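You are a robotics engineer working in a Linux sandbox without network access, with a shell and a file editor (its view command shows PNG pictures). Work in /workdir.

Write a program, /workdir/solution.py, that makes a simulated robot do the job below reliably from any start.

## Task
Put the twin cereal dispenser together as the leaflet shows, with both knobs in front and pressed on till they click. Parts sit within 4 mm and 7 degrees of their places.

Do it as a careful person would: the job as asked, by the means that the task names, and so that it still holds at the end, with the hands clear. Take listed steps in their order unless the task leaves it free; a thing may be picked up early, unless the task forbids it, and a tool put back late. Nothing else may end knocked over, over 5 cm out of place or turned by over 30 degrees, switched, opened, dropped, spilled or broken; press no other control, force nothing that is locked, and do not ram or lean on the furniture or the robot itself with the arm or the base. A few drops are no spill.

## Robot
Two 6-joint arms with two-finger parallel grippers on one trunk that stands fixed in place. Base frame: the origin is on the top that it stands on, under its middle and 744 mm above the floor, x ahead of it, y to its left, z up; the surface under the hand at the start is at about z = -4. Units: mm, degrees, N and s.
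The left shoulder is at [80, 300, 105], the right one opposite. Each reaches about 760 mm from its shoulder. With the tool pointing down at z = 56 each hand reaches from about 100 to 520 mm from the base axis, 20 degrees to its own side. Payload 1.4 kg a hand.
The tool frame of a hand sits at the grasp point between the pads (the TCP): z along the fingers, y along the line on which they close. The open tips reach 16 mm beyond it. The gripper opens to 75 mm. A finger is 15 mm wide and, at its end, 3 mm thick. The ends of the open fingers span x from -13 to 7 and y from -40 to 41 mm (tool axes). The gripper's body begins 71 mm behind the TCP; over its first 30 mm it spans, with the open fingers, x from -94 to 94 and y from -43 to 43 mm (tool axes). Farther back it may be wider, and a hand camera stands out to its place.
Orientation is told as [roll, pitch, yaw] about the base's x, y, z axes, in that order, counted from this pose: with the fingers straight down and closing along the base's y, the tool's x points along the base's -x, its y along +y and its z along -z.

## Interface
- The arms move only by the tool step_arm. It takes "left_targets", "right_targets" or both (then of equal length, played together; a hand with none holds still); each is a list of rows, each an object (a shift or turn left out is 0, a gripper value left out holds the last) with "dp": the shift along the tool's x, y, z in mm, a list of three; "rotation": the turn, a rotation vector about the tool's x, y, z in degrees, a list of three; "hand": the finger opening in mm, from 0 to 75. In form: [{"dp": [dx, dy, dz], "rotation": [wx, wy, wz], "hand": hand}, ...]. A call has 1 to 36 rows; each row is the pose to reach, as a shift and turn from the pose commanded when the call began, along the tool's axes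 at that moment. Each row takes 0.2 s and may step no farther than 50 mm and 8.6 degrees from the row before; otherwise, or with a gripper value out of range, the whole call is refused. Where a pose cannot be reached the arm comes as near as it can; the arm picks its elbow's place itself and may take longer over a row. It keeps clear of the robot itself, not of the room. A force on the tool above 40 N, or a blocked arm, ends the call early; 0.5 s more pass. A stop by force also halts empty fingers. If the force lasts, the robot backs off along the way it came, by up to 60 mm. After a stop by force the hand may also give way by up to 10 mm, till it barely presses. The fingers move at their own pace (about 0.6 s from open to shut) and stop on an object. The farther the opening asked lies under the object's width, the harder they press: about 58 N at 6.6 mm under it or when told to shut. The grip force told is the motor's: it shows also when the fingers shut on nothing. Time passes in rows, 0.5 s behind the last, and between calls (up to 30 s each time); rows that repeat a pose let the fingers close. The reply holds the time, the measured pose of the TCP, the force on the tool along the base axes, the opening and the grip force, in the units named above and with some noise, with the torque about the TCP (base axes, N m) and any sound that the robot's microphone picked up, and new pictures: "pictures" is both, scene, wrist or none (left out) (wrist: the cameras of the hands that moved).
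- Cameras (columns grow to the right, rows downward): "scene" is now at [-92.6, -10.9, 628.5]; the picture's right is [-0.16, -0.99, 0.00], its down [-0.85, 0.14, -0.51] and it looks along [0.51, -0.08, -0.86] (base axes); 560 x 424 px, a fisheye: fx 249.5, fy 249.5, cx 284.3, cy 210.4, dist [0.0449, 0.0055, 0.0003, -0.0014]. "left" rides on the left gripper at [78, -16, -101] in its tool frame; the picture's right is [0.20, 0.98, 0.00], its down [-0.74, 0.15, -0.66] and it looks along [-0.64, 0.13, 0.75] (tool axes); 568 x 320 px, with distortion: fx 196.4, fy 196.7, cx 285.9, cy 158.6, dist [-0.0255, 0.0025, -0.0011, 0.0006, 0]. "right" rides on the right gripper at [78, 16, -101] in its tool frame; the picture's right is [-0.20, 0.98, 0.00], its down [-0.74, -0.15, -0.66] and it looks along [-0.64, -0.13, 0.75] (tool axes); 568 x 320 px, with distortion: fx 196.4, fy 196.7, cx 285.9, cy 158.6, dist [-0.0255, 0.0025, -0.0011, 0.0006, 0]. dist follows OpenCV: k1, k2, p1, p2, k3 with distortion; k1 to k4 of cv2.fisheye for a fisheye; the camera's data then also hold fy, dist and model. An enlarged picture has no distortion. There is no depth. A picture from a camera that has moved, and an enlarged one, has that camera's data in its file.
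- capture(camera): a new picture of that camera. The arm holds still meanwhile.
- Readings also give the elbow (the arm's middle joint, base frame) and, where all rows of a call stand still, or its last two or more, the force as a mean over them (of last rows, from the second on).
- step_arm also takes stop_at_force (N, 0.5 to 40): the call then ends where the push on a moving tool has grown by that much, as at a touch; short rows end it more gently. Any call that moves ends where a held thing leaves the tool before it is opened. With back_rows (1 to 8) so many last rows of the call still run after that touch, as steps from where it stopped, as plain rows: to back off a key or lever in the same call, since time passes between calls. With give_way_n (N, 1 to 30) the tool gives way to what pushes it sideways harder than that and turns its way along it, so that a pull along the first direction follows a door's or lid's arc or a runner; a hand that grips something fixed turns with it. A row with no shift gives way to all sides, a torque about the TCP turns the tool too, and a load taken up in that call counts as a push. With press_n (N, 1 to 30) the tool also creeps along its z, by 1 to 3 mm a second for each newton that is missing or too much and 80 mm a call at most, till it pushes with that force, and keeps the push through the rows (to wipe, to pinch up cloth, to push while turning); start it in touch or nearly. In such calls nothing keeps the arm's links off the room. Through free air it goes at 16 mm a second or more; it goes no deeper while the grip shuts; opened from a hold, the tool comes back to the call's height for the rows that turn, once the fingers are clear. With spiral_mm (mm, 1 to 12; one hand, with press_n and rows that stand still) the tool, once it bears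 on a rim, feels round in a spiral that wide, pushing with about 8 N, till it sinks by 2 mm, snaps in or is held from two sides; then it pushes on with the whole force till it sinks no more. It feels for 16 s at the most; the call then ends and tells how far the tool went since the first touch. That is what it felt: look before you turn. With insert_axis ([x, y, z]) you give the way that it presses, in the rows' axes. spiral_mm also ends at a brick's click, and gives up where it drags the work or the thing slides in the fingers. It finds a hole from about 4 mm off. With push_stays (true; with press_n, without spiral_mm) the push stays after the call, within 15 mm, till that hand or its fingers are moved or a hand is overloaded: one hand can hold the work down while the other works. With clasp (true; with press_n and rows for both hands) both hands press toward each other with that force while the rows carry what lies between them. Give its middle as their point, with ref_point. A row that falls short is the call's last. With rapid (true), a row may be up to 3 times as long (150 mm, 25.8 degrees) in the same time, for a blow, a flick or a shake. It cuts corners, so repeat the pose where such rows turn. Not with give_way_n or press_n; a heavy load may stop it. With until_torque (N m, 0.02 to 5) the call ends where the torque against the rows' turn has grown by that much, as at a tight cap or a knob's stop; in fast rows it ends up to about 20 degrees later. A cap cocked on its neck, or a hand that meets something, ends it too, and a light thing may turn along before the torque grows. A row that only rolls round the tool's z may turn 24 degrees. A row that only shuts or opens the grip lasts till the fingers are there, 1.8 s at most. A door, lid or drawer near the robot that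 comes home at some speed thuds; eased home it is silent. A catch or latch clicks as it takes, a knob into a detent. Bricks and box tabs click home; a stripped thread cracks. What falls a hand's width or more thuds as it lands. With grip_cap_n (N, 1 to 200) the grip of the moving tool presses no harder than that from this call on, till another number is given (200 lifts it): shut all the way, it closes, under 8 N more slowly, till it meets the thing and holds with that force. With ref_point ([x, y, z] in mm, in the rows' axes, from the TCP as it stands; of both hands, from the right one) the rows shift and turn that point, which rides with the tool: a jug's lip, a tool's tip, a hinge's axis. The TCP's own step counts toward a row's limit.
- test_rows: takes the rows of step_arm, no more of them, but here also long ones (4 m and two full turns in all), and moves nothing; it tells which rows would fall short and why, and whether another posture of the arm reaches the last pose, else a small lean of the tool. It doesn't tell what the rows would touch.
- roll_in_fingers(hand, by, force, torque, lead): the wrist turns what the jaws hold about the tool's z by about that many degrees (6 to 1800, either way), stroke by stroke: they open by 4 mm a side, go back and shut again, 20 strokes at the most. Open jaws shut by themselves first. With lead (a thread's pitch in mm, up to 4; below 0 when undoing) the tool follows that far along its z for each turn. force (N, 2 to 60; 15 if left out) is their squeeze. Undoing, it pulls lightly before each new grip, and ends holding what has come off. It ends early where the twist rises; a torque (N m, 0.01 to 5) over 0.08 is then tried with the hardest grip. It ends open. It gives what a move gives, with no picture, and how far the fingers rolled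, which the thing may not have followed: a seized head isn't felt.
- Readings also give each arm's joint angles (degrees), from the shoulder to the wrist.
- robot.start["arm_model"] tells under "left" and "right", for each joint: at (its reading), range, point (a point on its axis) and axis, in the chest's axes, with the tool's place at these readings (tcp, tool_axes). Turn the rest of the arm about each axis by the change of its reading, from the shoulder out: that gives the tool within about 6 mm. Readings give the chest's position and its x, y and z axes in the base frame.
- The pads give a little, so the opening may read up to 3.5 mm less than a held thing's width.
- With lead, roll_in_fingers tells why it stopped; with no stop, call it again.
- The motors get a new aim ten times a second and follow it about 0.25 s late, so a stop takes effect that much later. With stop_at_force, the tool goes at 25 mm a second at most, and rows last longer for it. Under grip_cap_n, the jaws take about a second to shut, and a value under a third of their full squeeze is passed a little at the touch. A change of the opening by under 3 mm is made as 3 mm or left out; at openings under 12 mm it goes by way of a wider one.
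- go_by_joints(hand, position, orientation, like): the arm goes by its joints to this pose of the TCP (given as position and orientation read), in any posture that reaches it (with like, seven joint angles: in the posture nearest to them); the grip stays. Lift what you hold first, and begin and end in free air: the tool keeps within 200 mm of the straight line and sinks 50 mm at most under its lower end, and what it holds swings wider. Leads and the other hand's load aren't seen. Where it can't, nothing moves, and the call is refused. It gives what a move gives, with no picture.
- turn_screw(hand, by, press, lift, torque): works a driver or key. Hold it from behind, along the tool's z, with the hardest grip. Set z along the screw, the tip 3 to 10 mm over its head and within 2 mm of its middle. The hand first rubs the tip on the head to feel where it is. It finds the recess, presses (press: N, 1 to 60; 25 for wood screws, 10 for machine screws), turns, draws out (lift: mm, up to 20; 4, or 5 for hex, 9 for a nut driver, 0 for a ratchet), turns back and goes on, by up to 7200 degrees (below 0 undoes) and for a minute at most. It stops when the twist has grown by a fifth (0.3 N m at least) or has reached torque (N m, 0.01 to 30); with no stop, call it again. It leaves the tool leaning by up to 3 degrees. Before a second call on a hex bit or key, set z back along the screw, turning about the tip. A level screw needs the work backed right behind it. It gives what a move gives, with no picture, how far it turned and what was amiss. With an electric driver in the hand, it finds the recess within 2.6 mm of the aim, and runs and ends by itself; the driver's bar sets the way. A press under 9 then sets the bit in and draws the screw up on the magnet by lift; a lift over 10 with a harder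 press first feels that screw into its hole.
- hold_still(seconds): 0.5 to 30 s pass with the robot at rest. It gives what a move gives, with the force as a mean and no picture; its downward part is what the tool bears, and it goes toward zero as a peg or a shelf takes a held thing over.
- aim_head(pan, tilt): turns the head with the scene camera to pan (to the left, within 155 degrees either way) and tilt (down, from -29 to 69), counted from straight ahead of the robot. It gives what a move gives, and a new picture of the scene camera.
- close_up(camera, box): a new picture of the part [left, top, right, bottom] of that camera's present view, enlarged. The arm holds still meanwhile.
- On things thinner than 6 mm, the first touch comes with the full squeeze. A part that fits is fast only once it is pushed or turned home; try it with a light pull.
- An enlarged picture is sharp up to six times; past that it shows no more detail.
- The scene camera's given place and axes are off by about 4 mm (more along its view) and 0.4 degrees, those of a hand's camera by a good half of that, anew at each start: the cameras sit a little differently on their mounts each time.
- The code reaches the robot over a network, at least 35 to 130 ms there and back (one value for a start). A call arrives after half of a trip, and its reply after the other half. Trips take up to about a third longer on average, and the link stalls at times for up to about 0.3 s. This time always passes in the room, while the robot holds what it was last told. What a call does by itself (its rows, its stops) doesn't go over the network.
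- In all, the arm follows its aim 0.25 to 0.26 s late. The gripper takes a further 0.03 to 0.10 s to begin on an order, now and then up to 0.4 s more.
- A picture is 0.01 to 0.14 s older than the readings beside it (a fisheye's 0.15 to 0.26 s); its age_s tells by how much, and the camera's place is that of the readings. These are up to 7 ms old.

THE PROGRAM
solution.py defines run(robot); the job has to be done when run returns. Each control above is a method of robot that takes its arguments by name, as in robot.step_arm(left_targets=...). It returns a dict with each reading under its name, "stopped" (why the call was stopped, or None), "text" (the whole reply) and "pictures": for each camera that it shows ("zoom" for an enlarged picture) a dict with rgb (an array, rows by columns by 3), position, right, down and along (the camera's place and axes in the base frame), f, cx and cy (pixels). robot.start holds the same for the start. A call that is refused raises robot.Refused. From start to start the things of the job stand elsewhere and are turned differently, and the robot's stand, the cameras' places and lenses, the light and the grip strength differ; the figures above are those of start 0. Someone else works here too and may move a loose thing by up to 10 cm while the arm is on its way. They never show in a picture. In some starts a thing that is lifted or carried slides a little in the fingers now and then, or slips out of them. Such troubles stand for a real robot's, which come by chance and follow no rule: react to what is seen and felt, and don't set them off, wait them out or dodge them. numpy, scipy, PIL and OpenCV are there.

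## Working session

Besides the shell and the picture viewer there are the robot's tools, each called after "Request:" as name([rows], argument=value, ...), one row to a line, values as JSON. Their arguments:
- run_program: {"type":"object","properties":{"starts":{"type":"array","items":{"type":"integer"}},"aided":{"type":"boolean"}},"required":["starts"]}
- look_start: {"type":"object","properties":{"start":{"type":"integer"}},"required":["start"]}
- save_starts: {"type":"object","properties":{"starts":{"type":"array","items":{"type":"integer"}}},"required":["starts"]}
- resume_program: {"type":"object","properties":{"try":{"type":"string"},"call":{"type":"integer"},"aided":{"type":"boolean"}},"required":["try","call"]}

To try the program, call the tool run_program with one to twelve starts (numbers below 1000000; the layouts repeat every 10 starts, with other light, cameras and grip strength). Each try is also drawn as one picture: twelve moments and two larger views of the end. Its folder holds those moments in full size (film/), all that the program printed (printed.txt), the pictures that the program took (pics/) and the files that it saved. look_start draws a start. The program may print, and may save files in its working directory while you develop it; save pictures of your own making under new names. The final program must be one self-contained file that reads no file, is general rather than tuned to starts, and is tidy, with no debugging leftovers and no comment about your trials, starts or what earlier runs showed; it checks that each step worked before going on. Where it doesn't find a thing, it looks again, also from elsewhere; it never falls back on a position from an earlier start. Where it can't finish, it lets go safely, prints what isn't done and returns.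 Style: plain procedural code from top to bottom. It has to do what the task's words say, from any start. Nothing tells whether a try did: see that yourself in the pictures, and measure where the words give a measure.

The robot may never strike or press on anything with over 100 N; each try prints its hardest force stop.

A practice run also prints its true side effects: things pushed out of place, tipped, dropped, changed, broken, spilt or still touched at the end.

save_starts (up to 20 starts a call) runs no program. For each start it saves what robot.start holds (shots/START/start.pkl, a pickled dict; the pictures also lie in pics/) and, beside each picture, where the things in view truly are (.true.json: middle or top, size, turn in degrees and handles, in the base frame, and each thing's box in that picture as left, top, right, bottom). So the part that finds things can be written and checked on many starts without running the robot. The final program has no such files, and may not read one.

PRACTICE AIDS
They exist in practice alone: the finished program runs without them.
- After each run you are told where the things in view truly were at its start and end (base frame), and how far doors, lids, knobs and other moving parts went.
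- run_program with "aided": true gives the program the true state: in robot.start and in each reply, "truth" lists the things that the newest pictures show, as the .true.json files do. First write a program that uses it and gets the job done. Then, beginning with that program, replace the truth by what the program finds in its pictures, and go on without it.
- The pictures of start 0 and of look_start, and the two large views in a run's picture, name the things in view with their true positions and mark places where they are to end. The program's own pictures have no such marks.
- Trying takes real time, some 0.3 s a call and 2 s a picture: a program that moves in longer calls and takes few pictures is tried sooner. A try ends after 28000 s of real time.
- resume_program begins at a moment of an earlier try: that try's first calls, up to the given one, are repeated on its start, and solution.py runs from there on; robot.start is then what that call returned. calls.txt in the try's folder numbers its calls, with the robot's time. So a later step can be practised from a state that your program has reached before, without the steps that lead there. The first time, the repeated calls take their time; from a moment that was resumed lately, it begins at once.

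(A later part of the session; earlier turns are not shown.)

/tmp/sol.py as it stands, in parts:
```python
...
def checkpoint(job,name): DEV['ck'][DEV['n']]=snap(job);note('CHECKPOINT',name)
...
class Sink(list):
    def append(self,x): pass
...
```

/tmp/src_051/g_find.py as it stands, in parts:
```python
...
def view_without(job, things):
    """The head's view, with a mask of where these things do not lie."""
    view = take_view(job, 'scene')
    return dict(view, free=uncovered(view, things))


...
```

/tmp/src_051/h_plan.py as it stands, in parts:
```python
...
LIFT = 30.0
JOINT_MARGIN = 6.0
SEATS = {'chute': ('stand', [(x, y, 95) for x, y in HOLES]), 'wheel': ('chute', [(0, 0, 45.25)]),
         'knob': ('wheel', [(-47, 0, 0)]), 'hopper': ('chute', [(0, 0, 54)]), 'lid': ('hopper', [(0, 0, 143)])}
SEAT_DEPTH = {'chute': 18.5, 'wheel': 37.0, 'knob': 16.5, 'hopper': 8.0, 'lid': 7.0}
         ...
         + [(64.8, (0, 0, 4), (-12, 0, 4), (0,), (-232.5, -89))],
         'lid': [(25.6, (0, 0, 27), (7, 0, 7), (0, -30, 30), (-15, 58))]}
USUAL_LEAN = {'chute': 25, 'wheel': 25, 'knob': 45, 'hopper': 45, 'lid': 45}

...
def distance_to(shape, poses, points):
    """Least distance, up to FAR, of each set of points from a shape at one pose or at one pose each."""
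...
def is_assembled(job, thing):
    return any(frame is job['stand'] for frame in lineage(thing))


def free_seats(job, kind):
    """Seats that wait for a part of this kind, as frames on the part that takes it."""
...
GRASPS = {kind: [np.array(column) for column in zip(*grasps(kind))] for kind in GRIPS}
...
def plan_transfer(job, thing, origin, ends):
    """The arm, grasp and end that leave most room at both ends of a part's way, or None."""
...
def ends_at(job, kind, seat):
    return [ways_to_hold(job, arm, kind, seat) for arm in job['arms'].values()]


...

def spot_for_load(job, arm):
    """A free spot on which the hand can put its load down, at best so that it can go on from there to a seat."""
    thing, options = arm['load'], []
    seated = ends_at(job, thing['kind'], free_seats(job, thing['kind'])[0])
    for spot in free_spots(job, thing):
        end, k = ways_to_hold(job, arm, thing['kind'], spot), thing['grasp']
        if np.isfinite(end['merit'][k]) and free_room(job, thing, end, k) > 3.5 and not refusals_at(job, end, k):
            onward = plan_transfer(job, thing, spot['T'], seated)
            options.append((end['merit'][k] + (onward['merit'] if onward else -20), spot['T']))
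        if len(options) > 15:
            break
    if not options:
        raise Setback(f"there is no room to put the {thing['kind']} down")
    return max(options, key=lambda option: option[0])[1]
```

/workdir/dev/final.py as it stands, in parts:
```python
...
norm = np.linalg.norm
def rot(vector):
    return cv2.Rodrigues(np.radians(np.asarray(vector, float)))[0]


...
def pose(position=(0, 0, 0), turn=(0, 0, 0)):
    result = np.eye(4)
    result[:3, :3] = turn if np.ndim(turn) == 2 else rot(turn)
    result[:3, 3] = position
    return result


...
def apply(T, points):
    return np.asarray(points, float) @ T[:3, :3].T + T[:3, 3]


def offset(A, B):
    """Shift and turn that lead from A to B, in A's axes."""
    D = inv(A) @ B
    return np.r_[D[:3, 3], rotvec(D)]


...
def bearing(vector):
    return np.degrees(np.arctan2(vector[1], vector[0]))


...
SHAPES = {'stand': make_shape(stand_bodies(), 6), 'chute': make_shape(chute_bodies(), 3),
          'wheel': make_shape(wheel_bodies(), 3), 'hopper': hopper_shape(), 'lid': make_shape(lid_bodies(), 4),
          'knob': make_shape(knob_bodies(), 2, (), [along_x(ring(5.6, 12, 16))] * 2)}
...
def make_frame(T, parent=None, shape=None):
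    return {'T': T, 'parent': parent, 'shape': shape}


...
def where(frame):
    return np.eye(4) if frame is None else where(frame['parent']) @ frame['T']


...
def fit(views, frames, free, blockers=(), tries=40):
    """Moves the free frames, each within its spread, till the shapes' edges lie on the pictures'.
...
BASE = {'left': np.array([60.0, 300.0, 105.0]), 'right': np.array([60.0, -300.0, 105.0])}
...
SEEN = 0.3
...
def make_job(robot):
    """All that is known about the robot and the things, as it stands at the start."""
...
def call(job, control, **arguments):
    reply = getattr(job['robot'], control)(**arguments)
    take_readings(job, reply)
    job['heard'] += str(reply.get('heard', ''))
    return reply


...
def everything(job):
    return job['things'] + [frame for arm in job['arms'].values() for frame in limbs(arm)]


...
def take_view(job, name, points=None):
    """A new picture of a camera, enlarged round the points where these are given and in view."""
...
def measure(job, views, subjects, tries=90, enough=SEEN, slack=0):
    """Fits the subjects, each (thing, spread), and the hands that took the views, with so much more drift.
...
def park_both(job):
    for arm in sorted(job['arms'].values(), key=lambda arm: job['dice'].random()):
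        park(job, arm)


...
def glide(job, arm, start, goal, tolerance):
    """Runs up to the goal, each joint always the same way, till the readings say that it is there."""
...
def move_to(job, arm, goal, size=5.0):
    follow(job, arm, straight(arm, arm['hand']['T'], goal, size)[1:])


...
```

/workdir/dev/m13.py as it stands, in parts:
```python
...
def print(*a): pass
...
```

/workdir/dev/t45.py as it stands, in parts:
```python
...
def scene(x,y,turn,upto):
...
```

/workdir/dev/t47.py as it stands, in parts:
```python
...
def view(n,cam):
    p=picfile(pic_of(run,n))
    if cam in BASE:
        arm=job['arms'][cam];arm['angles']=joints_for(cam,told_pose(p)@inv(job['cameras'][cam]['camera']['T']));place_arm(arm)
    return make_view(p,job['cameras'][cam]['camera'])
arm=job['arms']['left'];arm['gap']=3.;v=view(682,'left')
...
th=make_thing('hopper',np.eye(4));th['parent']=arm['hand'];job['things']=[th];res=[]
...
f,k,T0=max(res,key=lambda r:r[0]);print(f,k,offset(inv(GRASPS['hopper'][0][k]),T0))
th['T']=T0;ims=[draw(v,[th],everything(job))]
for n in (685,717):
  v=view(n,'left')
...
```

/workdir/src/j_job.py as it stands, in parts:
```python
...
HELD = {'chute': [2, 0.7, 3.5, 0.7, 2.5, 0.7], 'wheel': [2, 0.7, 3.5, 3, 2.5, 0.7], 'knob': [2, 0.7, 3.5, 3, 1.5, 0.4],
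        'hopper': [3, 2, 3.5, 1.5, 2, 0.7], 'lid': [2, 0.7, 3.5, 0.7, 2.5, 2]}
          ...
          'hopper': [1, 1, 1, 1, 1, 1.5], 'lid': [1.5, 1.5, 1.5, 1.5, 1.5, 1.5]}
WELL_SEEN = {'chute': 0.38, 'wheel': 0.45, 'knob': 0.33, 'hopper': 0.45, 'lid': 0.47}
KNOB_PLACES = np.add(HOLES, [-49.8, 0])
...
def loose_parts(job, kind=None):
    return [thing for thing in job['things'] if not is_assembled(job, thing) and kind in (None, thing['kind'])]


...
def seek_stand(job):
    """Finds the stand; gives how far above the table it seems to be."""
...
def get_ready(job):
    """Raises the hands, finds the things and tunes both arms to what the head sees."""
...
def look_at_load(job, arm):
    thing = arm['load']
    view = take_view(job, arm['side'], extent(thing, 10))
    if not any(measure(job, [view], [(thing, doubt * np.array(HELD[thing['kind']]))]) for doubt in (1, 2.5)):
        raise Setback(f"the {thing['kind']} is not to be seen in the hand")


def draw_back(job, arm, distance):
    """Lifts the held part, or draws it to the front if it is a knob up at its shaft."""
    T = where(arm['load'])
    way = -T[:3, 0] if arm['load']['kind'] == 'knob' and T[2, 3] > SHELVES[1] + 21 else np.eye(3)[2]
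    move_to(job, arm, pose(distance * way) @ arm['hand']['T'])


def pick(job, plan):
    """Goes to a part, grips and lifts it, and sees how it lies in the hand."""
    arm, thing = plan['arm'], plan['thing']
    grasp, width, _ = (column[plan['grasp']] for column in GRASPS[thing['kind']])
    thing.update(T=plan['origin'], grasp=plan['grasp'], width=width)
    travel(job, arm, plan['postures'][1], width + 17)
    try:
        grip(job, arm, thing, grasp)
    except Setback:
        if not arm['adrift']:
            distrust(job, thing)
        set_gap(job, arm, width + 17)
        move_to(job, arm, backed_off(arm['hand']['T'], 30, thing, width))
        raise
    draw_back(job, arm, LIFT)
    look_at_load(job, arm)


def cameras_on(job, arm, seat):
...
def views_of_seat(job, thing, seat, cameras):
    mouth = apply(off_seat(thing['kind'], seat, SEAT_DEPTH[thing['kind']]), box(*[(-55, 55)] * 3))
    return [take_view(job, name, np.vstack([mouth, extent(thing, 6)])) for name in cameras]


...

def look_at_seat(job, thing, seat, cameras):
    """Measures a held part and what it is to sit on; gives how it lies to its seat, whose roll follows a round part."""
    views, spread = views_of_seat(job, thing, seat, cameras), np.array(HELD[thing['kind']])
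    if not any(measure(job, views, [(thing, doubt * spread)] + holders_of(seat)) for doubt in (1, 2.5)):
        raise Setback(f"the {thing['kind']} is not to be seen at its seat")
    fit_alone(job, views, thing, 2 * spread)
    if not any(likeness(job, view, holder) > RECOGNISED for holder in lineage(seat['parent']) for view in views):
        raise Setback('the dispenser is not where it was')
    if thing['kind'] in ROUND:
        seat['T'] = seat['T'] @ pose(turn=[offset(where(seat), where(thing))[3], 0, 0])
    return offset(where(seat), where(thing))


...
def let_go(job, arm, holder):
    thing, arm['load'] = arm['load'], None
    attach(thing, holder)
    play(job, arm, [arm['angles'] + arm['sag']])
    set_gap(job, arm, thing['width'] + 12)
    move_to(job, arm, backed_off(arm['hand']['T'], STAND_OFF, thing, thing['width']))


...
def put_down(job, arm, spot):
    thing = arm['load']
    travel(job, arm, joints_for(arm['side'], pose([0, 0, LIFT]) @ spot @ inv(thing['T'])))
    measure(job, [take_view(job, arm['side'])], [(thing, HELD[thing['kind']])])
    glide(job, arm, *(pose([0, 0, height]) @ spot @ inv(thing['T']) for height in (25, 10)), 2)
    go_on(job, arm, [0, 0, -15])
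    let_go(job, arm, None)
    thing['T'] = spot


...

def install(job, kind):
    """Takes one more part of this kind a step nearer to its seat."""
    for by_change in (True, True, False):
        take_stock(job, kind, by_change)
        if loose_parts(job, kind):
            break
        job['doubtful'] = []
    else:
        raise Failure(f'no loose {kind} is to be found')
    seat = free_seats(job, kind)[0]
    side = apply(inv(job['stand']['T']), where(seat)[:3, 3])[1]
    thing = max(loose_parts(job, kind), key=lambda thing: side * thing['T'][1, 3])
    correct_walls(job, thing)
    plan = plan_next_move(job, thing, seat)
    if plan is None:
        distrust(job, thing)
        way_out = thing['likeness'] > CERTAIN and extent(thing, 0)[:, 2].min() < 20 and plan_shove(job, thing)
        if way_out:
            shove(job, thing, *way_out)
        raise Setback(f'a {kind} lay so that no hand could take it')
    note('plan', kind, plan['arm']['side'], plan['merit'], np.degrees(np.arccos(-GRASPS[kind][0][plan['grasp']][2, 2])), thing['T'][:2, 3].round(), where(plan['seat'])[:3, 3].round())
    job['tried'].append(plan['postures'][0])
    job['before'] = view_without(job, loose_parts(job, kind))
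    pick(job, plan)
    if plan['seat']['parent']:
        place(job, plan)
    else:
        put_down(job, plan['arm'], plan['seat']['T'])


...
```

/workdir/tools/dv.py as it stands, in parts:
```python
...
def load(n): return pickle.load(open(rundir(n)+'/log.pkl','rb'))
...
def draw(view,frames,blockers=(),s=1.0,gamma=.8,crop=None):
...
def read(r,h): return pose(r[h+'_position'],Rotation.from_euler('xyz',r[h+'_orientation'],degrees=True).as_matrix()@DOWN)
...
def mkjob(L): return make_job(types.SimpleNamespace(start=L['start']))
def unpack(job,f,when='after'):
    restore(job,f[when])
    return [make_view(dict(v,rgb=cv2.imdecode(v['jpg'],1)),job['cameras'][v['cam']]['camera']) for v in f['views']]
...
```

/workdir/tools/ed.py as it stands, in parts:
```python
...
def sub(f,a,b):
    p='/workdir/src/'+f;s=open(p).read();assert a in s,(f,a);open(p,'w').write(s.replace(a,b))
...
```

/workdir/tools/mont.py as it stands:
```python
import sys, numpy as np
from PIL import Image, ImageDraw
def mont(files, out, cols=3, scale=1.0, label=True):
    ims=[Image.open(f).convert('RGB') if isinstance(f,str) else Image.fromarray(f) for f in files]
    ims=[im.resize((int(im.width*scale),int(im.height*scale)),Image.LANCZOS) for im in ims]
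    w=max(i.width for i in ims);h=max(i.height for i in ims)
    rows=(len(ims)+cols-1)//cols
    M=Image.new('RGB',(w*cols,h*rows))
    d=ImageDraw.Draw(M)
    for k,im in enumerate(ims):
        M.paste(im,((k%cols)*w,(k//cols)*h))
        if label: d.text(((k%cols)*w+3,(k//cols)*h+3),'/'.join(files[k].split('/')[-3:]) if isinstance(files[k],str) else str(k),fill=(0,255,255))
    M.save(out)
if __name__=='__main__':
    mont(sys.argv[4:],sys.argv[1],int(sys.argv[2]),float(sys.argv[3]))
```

View /workdir/v/a.png

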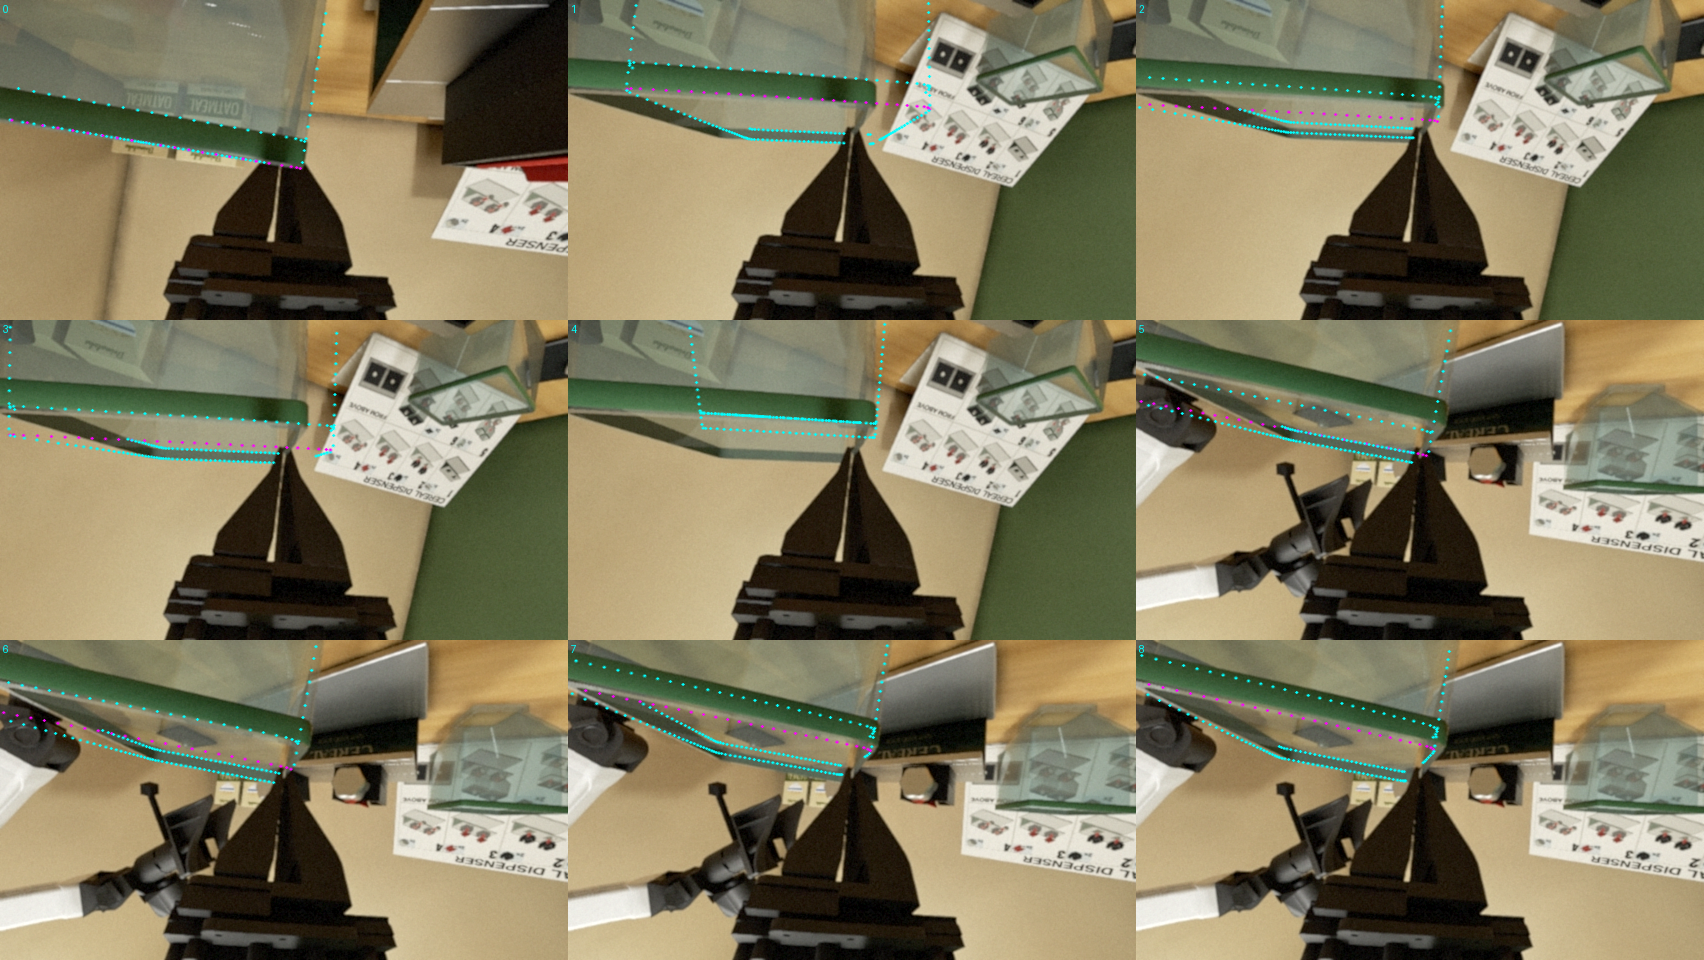

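```bash
cd /workdir && python3 - <<'E'
s=open('dev/t47.py').read();s=s[:s.index('for n in (685,717)')]
s+='''
for n in (682,685,717):
  v=view(n,'left');res=[];t0=time.time()
  for slide,tilt in itertools.product((0,5,10,15,20),(0,-5,5)):
    th['T']=T0;th['T']=pose([0,0,12],tilt*T0[:3,0])@pose([0,0,-12])@pose(-slide*arm['hand']['T'][2,:3])@T0
    for _ in range(2): f,_=fit([v],[th],[(th,np.array(HELD['hopper']))],everything(job),60)
    res.append((f[0],th['T']));print(n,slide,tilt,f,offset(T0@pose([0,0,144]),th['T']@pose([0,0,144])))
  th['T']=max(res,key=lambda r:r[0])[1];ims.append(draw(v,[th],everything(job)));print(time.time()-t0)
mont(ims[1:],'v/a.png',3)
'''
open('dev/t48.py','w').write(s)
E
python3 dev/t48.py
```

```text
lean 45.33318441215536 0.3
0.6905362880783177 58 [-1.74 -2.02  2.30  0.55 -2.42  0.67]
682 0 0 [ 0.74] [-0.81  0.37  0.41 -0.16 -0.27  0.67]
682 0 -5 [ 0.74] [ 1.45 -3.31 -0.83 -0.66  0.77 -0.26]
682 0 5 [ 0.54] [-0.42  8.03 -0.00 -0.08  0.09  0.84]
682 5 0 [ 0.74] [-0.81  0.36  0.44 -0.16 -0.30  0.65]
682 5 -5 [ 0.60] [  0.28 -10.36  -0.09  -0.29   0.18   0.42]
682 5 5 [ 0.34] [ 16.67  12.27 -17.35  -0.57   5.98   0.27]
682 10 0 [ 0.74] [ 1.60 -2.70 -1.06 -0.58  1.01  0.62]
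682 10 -5 [ 0.68] [-0.25 -4.04  0.01 -0.00  0.00 -0.47]
682 10 5 [ 0.34] [ 14.69  11.92 -16.72  -0.42   5.55   0.44]
682 15 0 [ 0.63] [ 19.36  -1.19 -20.14  -0.59   8.60  -0.28]
682 15 -5 [ 0.49] [ 10.09 -10.78 -14.66  -0.66   4.08  -0.66]
682 15 5 [ 0.20] [ 13.54  -5.60 -21.11   7.01   3.80  -0.06]
682 20 0 [ 0.47] [ 14.41  -1.66 -16.31  -0.62   5.11  -0.22]
682 20 -5 [ 0.49] [ 10.11 -10.81 -14.62  -0.67   4.04  -0.70]
682 20 5 [ 0.20] [ 13.83  -5.66 -21.21   7.14   3.74  -0.18]
0.6314537525177002
685 0 0 [ 0.53] [  3.47   8.51 -13.67  -7.77  -1.15  -0.66]
685 0 -5 [ 0.65] [  5.94   4.43 -13.91  -7.94  -1.55  -0.65]
685 0 5 [ 0.35] [-5.86 -0.15 -3.81  3.97 -2.32 -0.25]
685 5 0 [ 0.50] [  9.81  13.77 -16.20  -7.84  -2.05  -0.22]
685 5 -5 [ 0.79] [  8.82   0.05 -14.13  -7.63  -1.88   0.11]
685 5 5 [ 0.34] [-5.58 -0.09 -3.83  3.92 -2.31 -0.28]
685 10 0 [ 0.62] [  5.62   5.88 -13.99  -8.11  -1.55  -1.10]
685 10 -5 [ 0.81] [  9.67  -0.10 -14.33  -7.82  -2.03  -0.46]
685 10 5 [ 0.34] [-6.06 -0.07 -3.67  4.14 -2.42 -0.07]
685 15 0 [ 0.77] [  8.39   0.15 -14.01  -7.52  -1.83   0.35]
685 15 -5 [ 0.80] [  9.69  -0.02 -14.33  -7.82  -2.03  -0.28]
685 15 5 [ 0.34] [-8.33 -0.67 -4.02  4.05 -2.59 -0.12]
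685 20 0 [ 0.47] [  0.26  13.34 -13.34  -7.77  -0.60  -0.77]
685 20 -5 [ 0.80] [  9.69  -0.02 -14.33  -7.82  -2.03  -0.28]
685 20 5 [ 0.12] [  5.05  -0.92 -30.79   6.95   1.51  -0.36]
0.7732572555541992
717 0 0 [ 0.26] [10.45 -6.09 -3.11  2.42  2.99  0.05]
717 0 -5 [ 0.22] [-2.77  1.62  4.08 -5.88 -0.08  0.27]
717 0 5 [ 0.52] [  1.42   7.87 -19.73   0.75  -0.99  -0.36]
717 5 0 [ 0.46] [ -2.51  -1.85 -18.67   0.66  -0.18  -0.13]
717 5 -5 [ 0.30] [ -3.96  -6.08 -10.16  -0.33  -0.59  -0.59]
717 5 5 [ 0.50] [ -2.77  11.87 -18.44   0.70  -0.16  -0.38]
717 10 0 [ 0.66] [  8.66   0.67 -22.09   0.76  -2.22  -0.02]
717 10 -5 [ 0.48] [ -4.52 -11.13 -18.14   0.24   0.04  -1.15]
717 10 5 [ 0.67] [  8.79   0.65 -22.11   0.78  -2.28  -0.10]
717 15 0 [ 0.68] [  9.73   0.52 -22.37   0.54  -2.40  -0.58]
717 15 -5 [ 0.45] [  5.53 -10.20 -16.85  -0.03   2.83  -0.71]
717 15 5 [ 0.67] [  8.60   0.66 -22.07   0.83  -2.25  -0.05]
717 20 0 [ 0.68] [  9.74   0.52 -22.37   0.54  -2.41  -0.59]
717 20 -5 [ 0.46] [  3.93  -7.10 -20.90   0.07  -1.45  -1.36]
717 20 5 [ 0.67] [  8.76   0.65 -22.10   0.79  -2.27  -0.12]
0.7647480964660645
```

View /workdir/v/a.png

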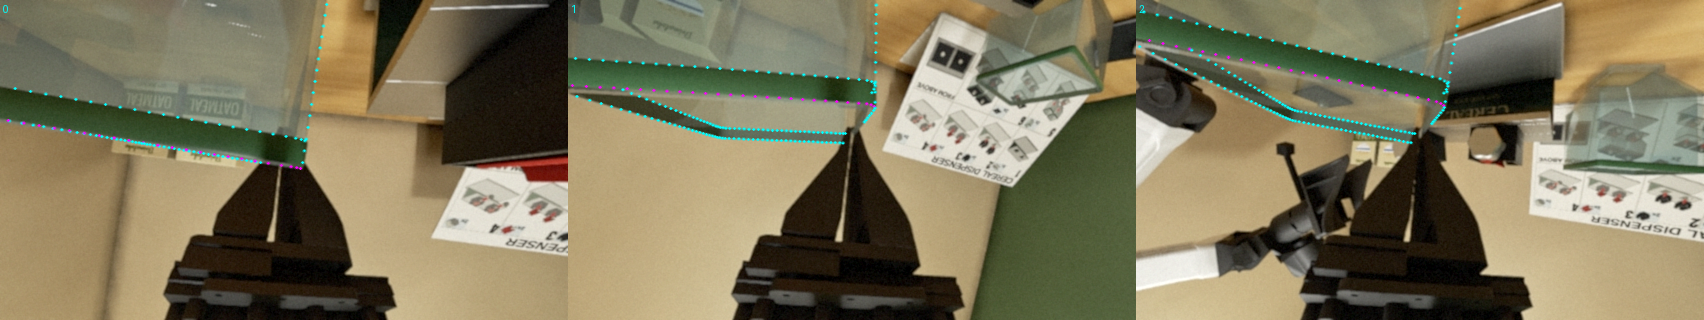

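```bash
cd /workdir && cat tools/ed.py && python3 - <<'E'
exec(open('tools/ed.py').read())
sub('j_job.py','''def look_at_seat(job, thing, seat, cameras):
    """Measures a held part and what it is to sit on; gives how it lies to its seat, whose roll follows a round part."""
    views, spread = views_of_seat(job, thing, seat, cameras), np.array(HELD[thing['kind']])
''','''def follow_slide(job, views, thing):
    """Takes a held part to have slid far down in the fingers, if it clearly fits the pictures better there."""
    held, down, fits = thing['T'], -thing['parent']['T'][2, :3], []
    for slide in (0, 6, 12, 18):
        thing['T'] = pose(slide * down) @ held
        for _ in range(2):
            found, _ = fit(views, [thing], [(thing, HELD[thing['kind']])], everything(job), 60)
        fits.append((found[0] - 0.12, thing['T']) if slide else (max(found[0], SEEN), held))
    thing['T'] = max(fits, key=lambda result: result[0])[1]
    note('slide', np.array([f[0] for f in fits]), offset(held, thing['T']))


def look_at_seat(job, thing, seat, cameras):
    """Measures a held part and what it is to sit on; gives how it lies to its seat, whose roll follows a round part."""
    views, spread = views_of_seat(job, thing, seat, cameras), np.array(HELD[thing['kind']])
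    follow_slide(job, views, thing)
''')
sub('j_job.py','''    measure(job, [take_view(job, arm['side'])], [(thing, HELD[thing['kind']])])
    glide(job, arm, *(pose''','''    views = [take_view(job, arm['side'])]
    follow_slide(job, views, thing)
    measure(job, views, [(thing, HELD[thing['kind']])])
    glide(job, arm, *(pose''')
E
ls -la runs/0{3,4}*/log.pkl | awk '$5>5e6{printf "%s:%dM ", substr($9,6,12), $5/1e6}'
cat > dev/t49.py <<'E'
exec(open('tools/dv.py').read())
N=[]
def note(*a): N.append(a)
ims=[];cnt=0
for d in sys.argv[2:]:
    run=tuple(int(x) for x in d.split(','));L=load(run);job=mkjob(L);t0=time.time()
    for f in L['fits']:
        i=f['subjects'][0][0]
        if i is None or not any(a['load']==i for a in f['before']['arms'].values()): continue
        views=unpack(job,f,'before');th=job['things'][i];T0=th['T'];follow_slide(job,views,th);cnt+=1
        if th['T'] is not T0:
            dd=offset(f['after']['things'][i]['T'],th['T']);print(run,f['n'],th['kind'],len(views),f['ok'],N[-1][1],N[-1][2].round(),'vs logged',dd.round(),flush=True)
    print(run,cnt,'%.0fs'%(time.time()-t0),flush=True)
E
```

```text
import re
def sub(f,a,b):
    p='/workdir/src/'+f;s=open(p).read();assert a in s,(f,a);open(p,'w').write(s.replace(a,b))
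def redef(f,name,new):
    p='/workdir/src/'+f;s=open(p).read();a=s.index('def '+name+'(');m=re.search(r'\n\n\n(?=\S)',s[a:])
    open(p,'w').write(s[:a]+(new.strip('\n')+(s[a+m.start():] if m else '\n') if new else s[a+m.end():] if m else ''))
030_start231:16M 031_start140:8M 031_start141:32M 031_start142:27M 031_start143:29M 031_start145:31M 031_start146:12M 031_start147:14M 031_start148:22M 031_start149:23M 032_start140:5M 033_start141:5M 036_start418:13M 036_start508:65M 036_start518:17M 036_start528:15M 036_start538:13M 036_start548:16M 037_start259:24M 037_start301:24M 037_start548:25M 037_start601:29M 037_start608:26M 040_start706:11M 042_start706:11M 043_start700:26M 043_start701:20M 043_start702:19M 043_start705:12M 043_start706:11M 043_start707:14M 043_start708:32M 043_start709:15M 044_start700:7M 048_start811:9M 049_start802:56M 049_start806:48M 
```

```bash
cd /workdir && (OMP_NUM_THREADS=1 timeout 560 python3 dev/t49.py x 31,141 31,142 31,143 31,145 31,146 31,147 31,148 31,149 > /tmp/a1.txt 2>&1 &) ; OMP_NUM_THREADS=1 timeout 560 python3 dev/t49.py x 49,802 49,806 43,700 43,701 43,702 43,708 37,601 37,608 > /tmp/a2.txt 2>&1; sleep 5; cut -c1-200 /tmp/a1.txt | tail -40; cut -c1-200 /tmp/a2.txt | tail -40
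```

```text
(31, 141) 20 16s
(31, 142) 58 24s
(31, 143) 76 14s
(31, 145) 94 14s
(31, 146) 116 17s
(31, 147) 141 18s
(31, 148) 158 13s
(31, 149) 188 20s
(49, 802) 80 45s
(49, 806) 162 49s
(43, 700) 181 14s
(43, 701) 215 23s
(43, 702) 246 21s
(43, 708) 282 24s
(37, 601) 342 40s
(37, 608) 408 47s
```

```bash
cd /workdir && cat > dev/t50.py <<'E'
exec(open('tools/dv.py').read())
seen=set()
for d in sorted(glob.glob('runs/0[1-4]*/log.pkl')):
    s=d.split('/')[1].split('start')[1]
    if s in seen: continue
    try: L=pickle.load(open(d,'rb'))
    except Exception: continue
    t0=L['start'].get('truth')
    if not t0 or L['start'].get('time',0)>1 or len(L['log'])<150: continue
    seen.add(s)
    for name in ('dispenser stand','dispenser chute'):
      P0=np.array([t['centre'] for t in t0 if t['name']==name]);done=False
      for e in list(L['log'])[:170]:
        for t in e[3].get('truth',[]):
            if t['name']==name and len(P0) and not done:
                dd=min(np.array(t['centre'])-P0,key=norm)
                if norm(dd)>15:
                    done=True
                    if abs(dd[2])<2: print(s,name,P0[0],dd,norm(dd).round(),e[0])
print(len(seen))
E
python3 dev/t50.py
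```

```text
3 dispenser chute [ 219.00  258.00   25.00] [ 23.00 -73.00   0.00] 77.0 84
101 dispenser chute [ 172.00  202.00   25.00] [-42.00 -82.00   0.00] 92.0 110
110 dispenser stand [ 381.00   75.00   51.00] [-94.00   1.00   0.00] 94.0 58
143 dispenser chute [ 219.00  258.00   27.00] [-32.00 -82.00   0.00] 88.0 72
147 dispenser stand [ 382.00   61.00   48.00] [-93.00  -3.00   0.00] 93.0 42
701 dispenser chute [ 172.00  202.00   24.00] [-37.00 -73.00   0.00] 82.0 156
47
```

```bash
cd /workdir && python3 - <<'E'
exec(open('tools/ed.py').read())
sub('h_plan.py',"JOINT_MARGIN = 6.0\n","JOINT_MARGIN = 6.0\nLID_REACH = 468.0\n")
sub('h_plan.py',"""(0, -30, 30), (-15, 58))]}
USUAL_LEAN = {'chute': 25, 'wheel': 25, 'knob': 45, 'hopper': 45, 'lid': 45}""","""(0, -30, 30), (-15, 58))],
         'stand': [(37.1, (-8, y, 109.5), (8, 0, 9), (0,), (25, 51)) for y in (-107.4, 107.4)]}
USUAL_LEAN = {'chute': 25, 'wheel': 25, 'knob': 45, 'hopper': 45, 'lid': 45, 'stand': 45}""")
sub('h_plan.py','''def spot_for_load(job, arm):''','''def beyond_reach(T):
    """By how much a stand at this pose is too far off for both of its lids to be put on."""
    return max(min(norm(hole - base) for base in BASE.values()) for hole in apply(T, SEATS['chute'][1])) - LID_REACH


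def plan_pull(job):
    """The arm and grasp that slide the stand by a short, free way to well within reach, or None."""
    stand, ends = job['stand'], []
    surface = apply(stand['T'], stand['shape']['surface'])
    others = [frame for frame in job['things'] + job['fixtures'] if not is_assembled(job, frame)]
    for heading in range(135, 226, 15):
        shifts = np.outer(np.arange(0, 130, 10), rot([0, 0, heading])[:, 0])
        room = np.array([distance_to(other['shape'], where(other), surface + shifts[:, None]) for other in others])
        is_free = np.logical_and.accumulate((room > np.minimum(room[:, :1] - 2, 25)).all(0))
        for shift in shifts[is_free][1:]:
            T = pose(shift) @ stand['T']
            worth = -0.1 * norm(shift) - 0.5 * max(beyond_reach(T), -30)
            ends += ends_at(job, 'stand', dict(make_frame(T), worth=worth))
    return plan_transfer(job, stand, stand['T'], ends) if ends else None


def spot_for_load(job, arm):''')
sub('j_job.py',"'hopper': 0.45, 'lid': 0.47}","'hopper': 0.45, 'lid': 0.47, 'stand': 0.33}")
sub('j_job.py','''def pick(job, plan):
    """Goes to a part, grips and lifts it, and sees how it lies in the hand."""
    arm, thing = plan['arm'], plan['thing']
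''','''def take_hold(job, plan):
    """Goes to a part and grips it; backs off if that fails."""
    arm, thing = plan['arm'], plan['thing']
    job['tried'].append(plan['postures'][0])
''')
sub('j_job.py','''        raise
    draw_back(job, arm, LIFT)
    look_at_load(job, arm)
''','''        raise
''')
sub('j_job.py','''    job['tried'].append(plan['postures'][0])
    job['before'] = view_without(job, loose_parts(job, kind))
    pick(job, plan)
''','''    job['before'] = view_without(job, loose_parts(job, kind))
    take_hold(job, plan)
    draw_back(job, plan['arm'], LIFT)
    look_at_load(job, plan['arm'])
''')
sub('j_job.py','''def install(job, kind):''','''def pull_stand(job, plan):
    """Slides the stand over the table, and finds it anew."""
    arm, stand = plan['arm'], job['stand']
    take_hold(job, plan)
    checkpoint(job, 'pull')
    with contextlib.suppress(Setback, job['robot'].Refused):
        move_to(job, arm, pose((plan['seat']['T'] - plan['origin'])[:3, 3]) @ arm['hand']['T'], 2)
    note('pulled', (plan['seat']['T'] - plan['origin'])[:3, 3], arm['command'] - arm['angles'], arm['force'], arm['gap'])
    let_go(job, arm, None)
    stand['T'] = plan['seat']['T']
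    park_both(job)
    seek_stand(job)


def install(job, kind):''')
sub('j_job.py','''    seat = free_seats(job, kind)[0]
    side = apply(''','''    plan = kind == 'chute' and beyond_reach(job['stand']['T']) > 0 and len(job['tried']) < 8 and plan_pull(job)
    if plan:
        pull_stand(job, plan)
        return
    seat = free_seats(job, kind)[0]
    side = apply(''')
E
cat > dev/t51.py <<'E'
__name__='x';exec(open('dev/t45.py').read())
for x,y,t in itertools.product((440,470,510),(0,50,100,190),(-14,13)):
    job=scene(x,y,t,'chute');t0=time.time();b=beyond_reach(job['stand']['T']);p=b>0 and plan_pull(job)
    print(x,y,t,'%.0f'%b,p and (p['arm']['side'],GRASPS['stand'][0][p['grasp']][1,3].round(),np.degrees(np.arccos(-GRASPS['stand'][0][p['grasp']][2,2])).round(),(p['seat']['T']-p['origin'])[:2,3].round(),'%.0f %.1fs'%(p['merit'],time.time()-t0))))
E
python3 dev/t51.py; grep -n "GRIPS\|GRASPS\|WELL_SEEN" src/*.py | cut -c1-150; sed -n '/^def best_fit/,/^def /p;/^def search/,/^def /p;/^def on_table/,/^def /p' src/g_find.py
```

```text
src/h_plan.py:14:GRIPS = {'chute': [(58, (0, 0, 42), (8, 0, 6), (0, 90), (-180, 179))]
src/h_plan.py:140:    for width, aim, beyond, headings, leans in GRIPS[kind]:
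src/h_plan.py:144:            oddness = abs(lean - USUAL_LEAN[kind]) + max(0, heading - 30) + abs(width - GRIPS[kind][0][0])
src/h_plan.py:148:GRASPS = {kind: [np.array(column) for column in zip(*grasps(kind))] for kind in GRIPS}
src/h_plan.py:163:    tools, widths, oddness = GRASPS[kind]
src/h_plan.py:183:        gap = min(75, GRASPS[thing['kind']][1][k] + 16)
src/j_job.py:10:WELL_SEEN = {'chute': 0.38, 'wheel': 0.45, 'knob': 0.33, 'hopper': 0.45, 'lid': 0.47, 'stand': 0.33}
src/j_job.py:162:        enough = WELL_SEEN[kind] if slack or thing['width'] == GRIPS[kind][0][0] else min(WELL_SEEN.values())
src/j_job.py:166:    if not (confirmed and measure(job, views, [(thing, on_table(thing, 3, 5))], 0, 0.6 * WELL_SEEN[kind])):
src/j_job.py:207:    grasp, width, _ = (column[plan['grasp']] for column in GRASPS[thing['kind']])
src/j_job.py:435:    note('plan', kind, plan['arm']['side'], plan['merit'], np.degrees(np.arccos(-GRASPS[kind][0][plan['grasp']][2, 2])), thing['T'][:
def on_table(thing, shift, turn, rise=0):
    """The spread of a thing that slides and turns on the table, and tilts if it lies propped, in its own axes."""
    tilt = 4 * thing['propped']
    return np.kron(np.eye(2), thing['T'][:3, :3].T) @ np.diag([shift, shift, rise + 0.7 * tilt, tilt, tilt, turn])


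def inside(frames, points, depth=0):
def best_fit(job, view, thing, poses, *spread):
    """Fits a thing from each pose and from one that looks alike; leaves it at its best likeness, and gives that."""
    kind, results = thing['kind'], []
    alike = 180 if kind in ROUND else 90 if kind == 'chute' and thing['propped'] else 0
    for T in poses:
        thing['T'] = T
        for turn in sorted({0, alike}):
            thing['T'] = thing['T'] @ pose(turn=[0, 0, turn])
            fit([view], [thing], [(thing, on_table(thing, *spread))], everything(job), 150 if kind == 'stand' else 40)
            results.append((likeness(job, view, thing), thing['T']))
    share, thing['T'] = max(results, key=lambda result: result[0])
    return share


def is_apart(thing, others, distance):
def search(job, views, name, kind, count, rests, levels=(0,)):
    """Up to so many things of a kind that the views show, each checked in an enlarged picture."""
    apart, checked, found = np.ptp(SHAPES[kind]['corners'], axis=0)[:2].max() / 2 + 15, [], []
    for thing, spot in candidates(job, views, kind, rests, levels):
        certain = [other for other in checked if other['share'] > CERTAIN]
        if len(certain) >= count or len(checked) >= 8:
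            break
        if is_apart(thing, job['things'] + certain, apart) and is_apart(thing, checked, 6):
            checked.append(check_closely(job, name, thing, spot, rests))
    for thing in sorted(checked, key=lambda thing: -thing['share']):
        if thing['share'] > RECOGNISED and is_apart(thing, found, apart):
            found.append(thing)
    return found[:count]


def survey(job):  File "/workdir/dev/t51.py", line 4
    print(x,y,t,'%.0f'%b,p and (p['arm']['side'],GRASPS['stand'][0][p['grasp']][1,3].round(),np.degrees(np.arccos(-GRASPS['stand'][0][p['grasp']][2,2])).round(),(p['seat']['T']-p['origin'])[:2,3].round(),'%.0f %.1fs'%(p['merit'],time.time()-t0))))
                                                                                                                                                                                                                                                      ^
SyntaxError: unmatched ')'
```

```bash
cd /workdir && sed -i '$ s/)$//' dev/t51.py && python3 dev/t51.py | sed 's/np.float64//g'; sed -n '/^def is_apart/,/^def /p' src/g_find.py
```

```text
440 0 -14 -14 False
440 0 13 -15 False
440 50 -14 -9 False
440 50 13 13 ('right', (-107.0), (45.0), array([-35.00, -35.00]), '23 0.1s')
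440 100 -14 -26 False
440 100 13 1 ('right', (-107.0), (45.0), array([-26.00,  15.00]), '25 0.1s')
440 190 -14 -73 False
440 190 13 -44 False
470 0 -14 12 ('left', (107.0), (45.0), array([-35.00,  20.00]), '24 0.1s')
470 0 13 11 ('right', (-107.0), (45.0), array([-35.00, -20.00]), '24 0.1s')
470 50 -14 15 ('left', (107.0), (45.0), array([-48.00, -13.00]), '24 0.1s')
470 50 13 37 ('right', (-107.0), (45.0), array([-49.00, -49.00]), '21 0.1s')
470 100 -14 -2 False
470 100 13 26 ('right', (-107.0), (45.0), array([-58.00,  16.00]), '22 0.1s')
470 190 -14 -45 False
470 190 13 -16 False
510 0 -14 47 ('left', (107.0), (45.0), array([-77.00,  21.00]), '21 0.1s')
510 0 13 46 ('right', (-107.0), (45.0), array([-77.00, -21.00]), '21 0.1s')
510 50 -14 48 ('left', (107.0), (45.0), array([-87.00, -23.00]), '20 0.1s')
510 50 13 71 ('right', (-107.0), (45.0), array([-87.00, -50.00]), '18 0.1s')
510 100 -14 32 ('left', (107.0), (45.0), array([-68.00,  18.00]), '22 0.1s')
510 100 13 60 ('right', (-107.0), (45.0), array([-78.00,  45.00]), '19 0.1s')
510 190 -14 -8 False
510 190 13 21 ('left', (107.0), (45.0), array([-48.00,  13.00]), '23 0.1s')
def is_apart(thing, others, distance):
    return all(norm((middle(other) - middle(thing)) * [1, 1, 0.5]) > distance for other in others)


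def band_shown(view, hopper):
```

```bash
cd /workdir && python3 - <<'E'
exec(open('tools/ed.py').read())
sub('g_find.py',"apart, checked, found = np.ptp(SHAPES[kind]['corners'], axis=0)[:2].max() / 2 + 15, [], []","apart, checked, found = min(np.ptp(SHAPES[kind]['corners'], axis=0)[:2].max() / 2 + 15, 80), [], []")
E
cat > dev/m15.py <<'E'
_pull=pull_stand
def true_stand(job):
    t=next(t for t in call(job,'capture',camera='scene')['truth'] if 'stand' in t['name']);return t['centre'],t['yaw']+90
def pull_stand(job,plan):
    note('PULL from',true_stand(job),plan['arm']['side'],GRASPS['stand'][0][plan['grasp']][1,3],plan['merit'])
    _pull(job,plan);note('PULL to',true_stand(job),job['stand']['T'][:2,3],bearing(job['stand']['T'][:,0]),beyond_reach(job['stand']['T']))
_let_go=let_go
def let_go(job,arm,holder):
    if arm['load'] is job['stand']: note('PULL held',true_stand(job));take_view(job,arm['side'])
    _let_go(job,arm,holder)
def dev_run(robot):
    global LID_REACH
    job=make_job(robot);get_ready(job)
    if beyond_reach(job['stand']['T'])<0: LID_REACH+=beyond_reach(job['stand']['T'])-15
    for _ in range(3):
        checkpoint(job,'chute')
        if beyond_reach(job['stand']['T'])>0: install(job,'chute')
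E
tools/mk.sh dev/m15.py
```

```text
(no output)
```

Request:
run_program(starts=[905,903,908], aided=true)

```text
start 905: the program ran to its end; ended at 210 s after 152 calls; force stops 0; side effects: none; picture: runs/053_start905/film.png
truly, at the start (base frame, mm): dispenser stand middle [399.0, 96.0, 56.0], turned -77.0 degrees; dispenser chute middle [170.0, 224.0, 31.0], turned -108.0 degrees; paddle wheel middle [203.0, 334.0, 20.0], turned -88.0 degrees; cereal hopper middle [390.0, 318.0, 75.0], turned -73.0 degrees; hopper lid middle [359.0, 466.0, 16.0], turned -59.0 degrees; dispenser chute middle [246.0, -1.0, 31.0], turned -104.0 degrees; paddle wheel middle [243.0, -167.0, 20.0], turned -64.0 degrees; cereal hopper middle [450.0, -134.0, 75.0], turned -77.0 degrees; hopper lid middle [529.0, -263.0, 16.0], turned -74.0 degrees; dispenser knob middle [182.0, 461.0, 16.0], turned -92.0 degrees; dispenser knob middle [265.0, -244.0, 16.0], turned -79.0 degrees; cereal dispenser leaflet middle [580.0, 472.0, 132.0], turned -77.0 degrees; oatmeal box middle [763.0, -218.0, 85.0], turned -81.0 degrees; oatmeal box middle [787.0, -366.0, 85.0], turned -81.0 degrees
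truly, at the end (base frame, mm): dispenser stand middle [396.0, 96.0, 56.0], turned -78.0 degrees; dispenser chute middle [170.0, 224.0, 31.0], turned -108.0 degrees; paddle wheel middle [203.0, 334.0, 20.0], turned -88.0 degrees; cereal hopper middle [390.0, 318.0, 75.0], turned -73.0 degrees; hopper lid middle [359.0, 466.0, 16.0], turned -59.0 degrees; dispenser chute middle [246.0, -1.0, 31.0], turned -104.0 degrees; paddle wheel middle [243.0, -167.0, 20.0], turned -64.0 degrees; cereal hopper middle [450.0, -134.0, 75.0], turned -77.0 degrees; hopper lid middle [529.0, -263.0, 16.0], turned -74.0 degrees; dispenser knob middle [182.0, 461.0, 16.0], turned -92.0 degrees; dispenser knob middle [265.0, -244.0, 16.0], turned -79.0 degrees

start 903: the program ran to its end; ended at 145 s after 84 calls; force stops 0; side effects: none; picture: runs/053_start903/film.png
truly, at the start (base frame, mm): dispenser stand middle [412.0, 86.0, 50.0], turned -93.0 degrees; dispenser chute middle [219.0, 258.0, 25.0], turned -70.0 degrees; paddle wheel middle [206.0, 374.0, 15.0], turned -62.0 degrees; cereal hopper middle [429.0, 328.0, 69.0], turned -81.0 degrees; hopper lid middle [411.0, 514.0, 10.0], turned -100.0 degrees; dispenser chute middle [185.0, -42.0, 25.0], turned -92.0 degrees; paddle wheel middle [247.0, -131.0, 15.0], turned -61.0 degrees; cereal hopper middle [390.0, -141.0, 69.0], turned -97.0 degrees; hopper lid middle [440.0, -295.0, 10.0], turned -115.0 degrees; dispenser knob middle [315.0, 370.0, 10.0], turned -84.0 degrees; dispenser knob middle [319.0, -311.0, 10.0], turned -67.0 degrees; oatmeal box middle [704.0, -270.0, 79.0], turned -91.0 degrees; oatmeal box middle [702.0, -420.0, 79.0], turned -91.0 degrees; cereal dispenser leaflet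 middle [657.0, 467.0, 127.0], turned -94.0 degrees
truly, at the end (base frame, mm): dispenser stand middle [384.0, 100.0, 50.0], turned -89.0 degrees; dispenser chute middle [219.0, 258.0, 25.0], turned -70.0 degrees; paddle wheel middle [206.0, 374.0, 15.0], turned -62.0 degrees; cereal hopper middle [429.0, 328.0, 69.0], turned -81.0 degrees; hopper lid middle [411.0, 514.0, 10.0], turned -100.0 degrees; dispenser chute middle [185.0, -42.0, 25.0], turned -92.0 degrees; paddle wheel middle [247.0, -131.0, 15.0], turned -61.0 degrees; cereal hopper middle [390.0, -141.0, 69.0], turned -97.0 degrees; hopper lid middle [440.0, -295.0, 10.0], turned -115.0 degrees; dispenser knob middle [315.0, 370.0, 10.0], turned -84.0 degrees; dispenser knob middle [319.0, -311.0, 10.0], turned -67.0 degrees

start 908: the program ran to its end; ended at 117 s after 80 calls; force stops 0; side effects: none; picture: runs/053_start908/film.png
truly, at the start (base frame, mm): dispenser stand middle [380.0, 36.0, 56.0], turned -100.0 degrees; dispenser chute middle [357.0, 251.0, 30.0], turned -123.0 degrees; paddle wheel middle [225.0, 333.0, 20.0], turned -94.0 degrees; cereal hopper middle [497.0, 258.0, 74.0], turned -111.0 degrees; hopper lid middle [533.0, 425.0, 16.0], turned -94.0 degrees; dispenser chute middle [323.0, -166.0, 30.0], turned -121.0 degrees; paddle wheel middle [138.0, -113.0, 20.0], turned -115.0 degrees; cereal hopper middle [463.0, -211.0, 74.0], turned -108.0 degrees; hopper lid middle [286.0, -360.0, 16.0], turned -132.0 degrees; dispenser knob middle [425.0, 466.0, 15.0], turned -68.0 degrees; dispenser knob middle [233.0, -224.0, 15.0], turned -77.0 degrees; oatmeal box middle [623.0, -393.0, 84.0], turned -105.0 degrees; oatmeal box middle [584.0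, -538.0, 84.0], turned -105.0 degrees
truly, at the end (base frame, mm): dispenser stand middle [287.0, 63.0, 56.0], turned -102.0 degrees; dispenser chute middle [357.0, 251.0, 30.0], turned -123.0 degrees; paddle wheel middle [225.0, 333.0, 20.0], turned -94.0 degrees; cereal hopper middle [497.0, 258.0, 74.0], turned -111.0 degrees; hopper lid middle [533.0, 425.0, 16.0], turned -94.0 degrees; dispenser chute middle [323.0, -166.0, 30.0], turned -121.0 degrees; paddle wheel middle [138.0, -113.0, 20.0], turned -115.0 degrees; cereal hopper middle [463.0, -211.0, 74.0], turned -108.0 degrees; hopper lid middle [286.0, -360.0, 16.0], turned -132.0 degrees; dispenser knob middle [425.0, 466.0, 15.0], turned -68.0 degrees; dispenser knob middle [233.0, -224.0, 15.0], turned -77.0 degrees; cereal dispenser leaflet middle [716.0, 282.0, 132.0], turned -114.0 degrees
ion.py", line 2030, in pull_stand
    _pull(job,plan);note('PULL to',true_stand(job),job['stand']['T'][:2,3],bearing(job['stand']['T'][:,0]),beyond_reach(job['stand']['T']))
    ~~~~~^^^^^^^^^^
  File "solution.py", line 1841, in pull_stand
    take_hold(job, plan)
    ~~~~~~~~~^^^^^^^^^^^
  File "solution.py", line 1652, in take_hold
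    grip(job, arm, thing, grasp)
    ~~~~^^^^^^^^^^^^^^^^^^^^^^^^
  File "solution.py", line 1618, in grip
    look_at_part(job, arm, thing, start == STAND_OFF)
    ~~~~~~~~~~~~^^^^^^^^^^^^^^^^^^^^^^^^^^^^^^^^^^^^^
  File "solution.py", line 1608, in look_at_part
    raise Setback(f'a {kind} is not where it was')
<run_path>.Setback: a stand is not where it was
```

```bash
cd /workdir && cp /tmp/solution_051.py solution.py; for s in 905 903 908; do echo == $s; sed -n '/CHECKPOINT chute/,$p' runs/052_start$s/notes.txt | cut -c1-190 | head -40; done
```

```text
== 905
== 903
== 908sed: can't read runs/052_start905/notes.txt: No such file or directory
sed: can't read runs/052_start903/notes.txt: No such file or directory
sed: can't read runs/052_start908/notes.txt: No such file or directory
```

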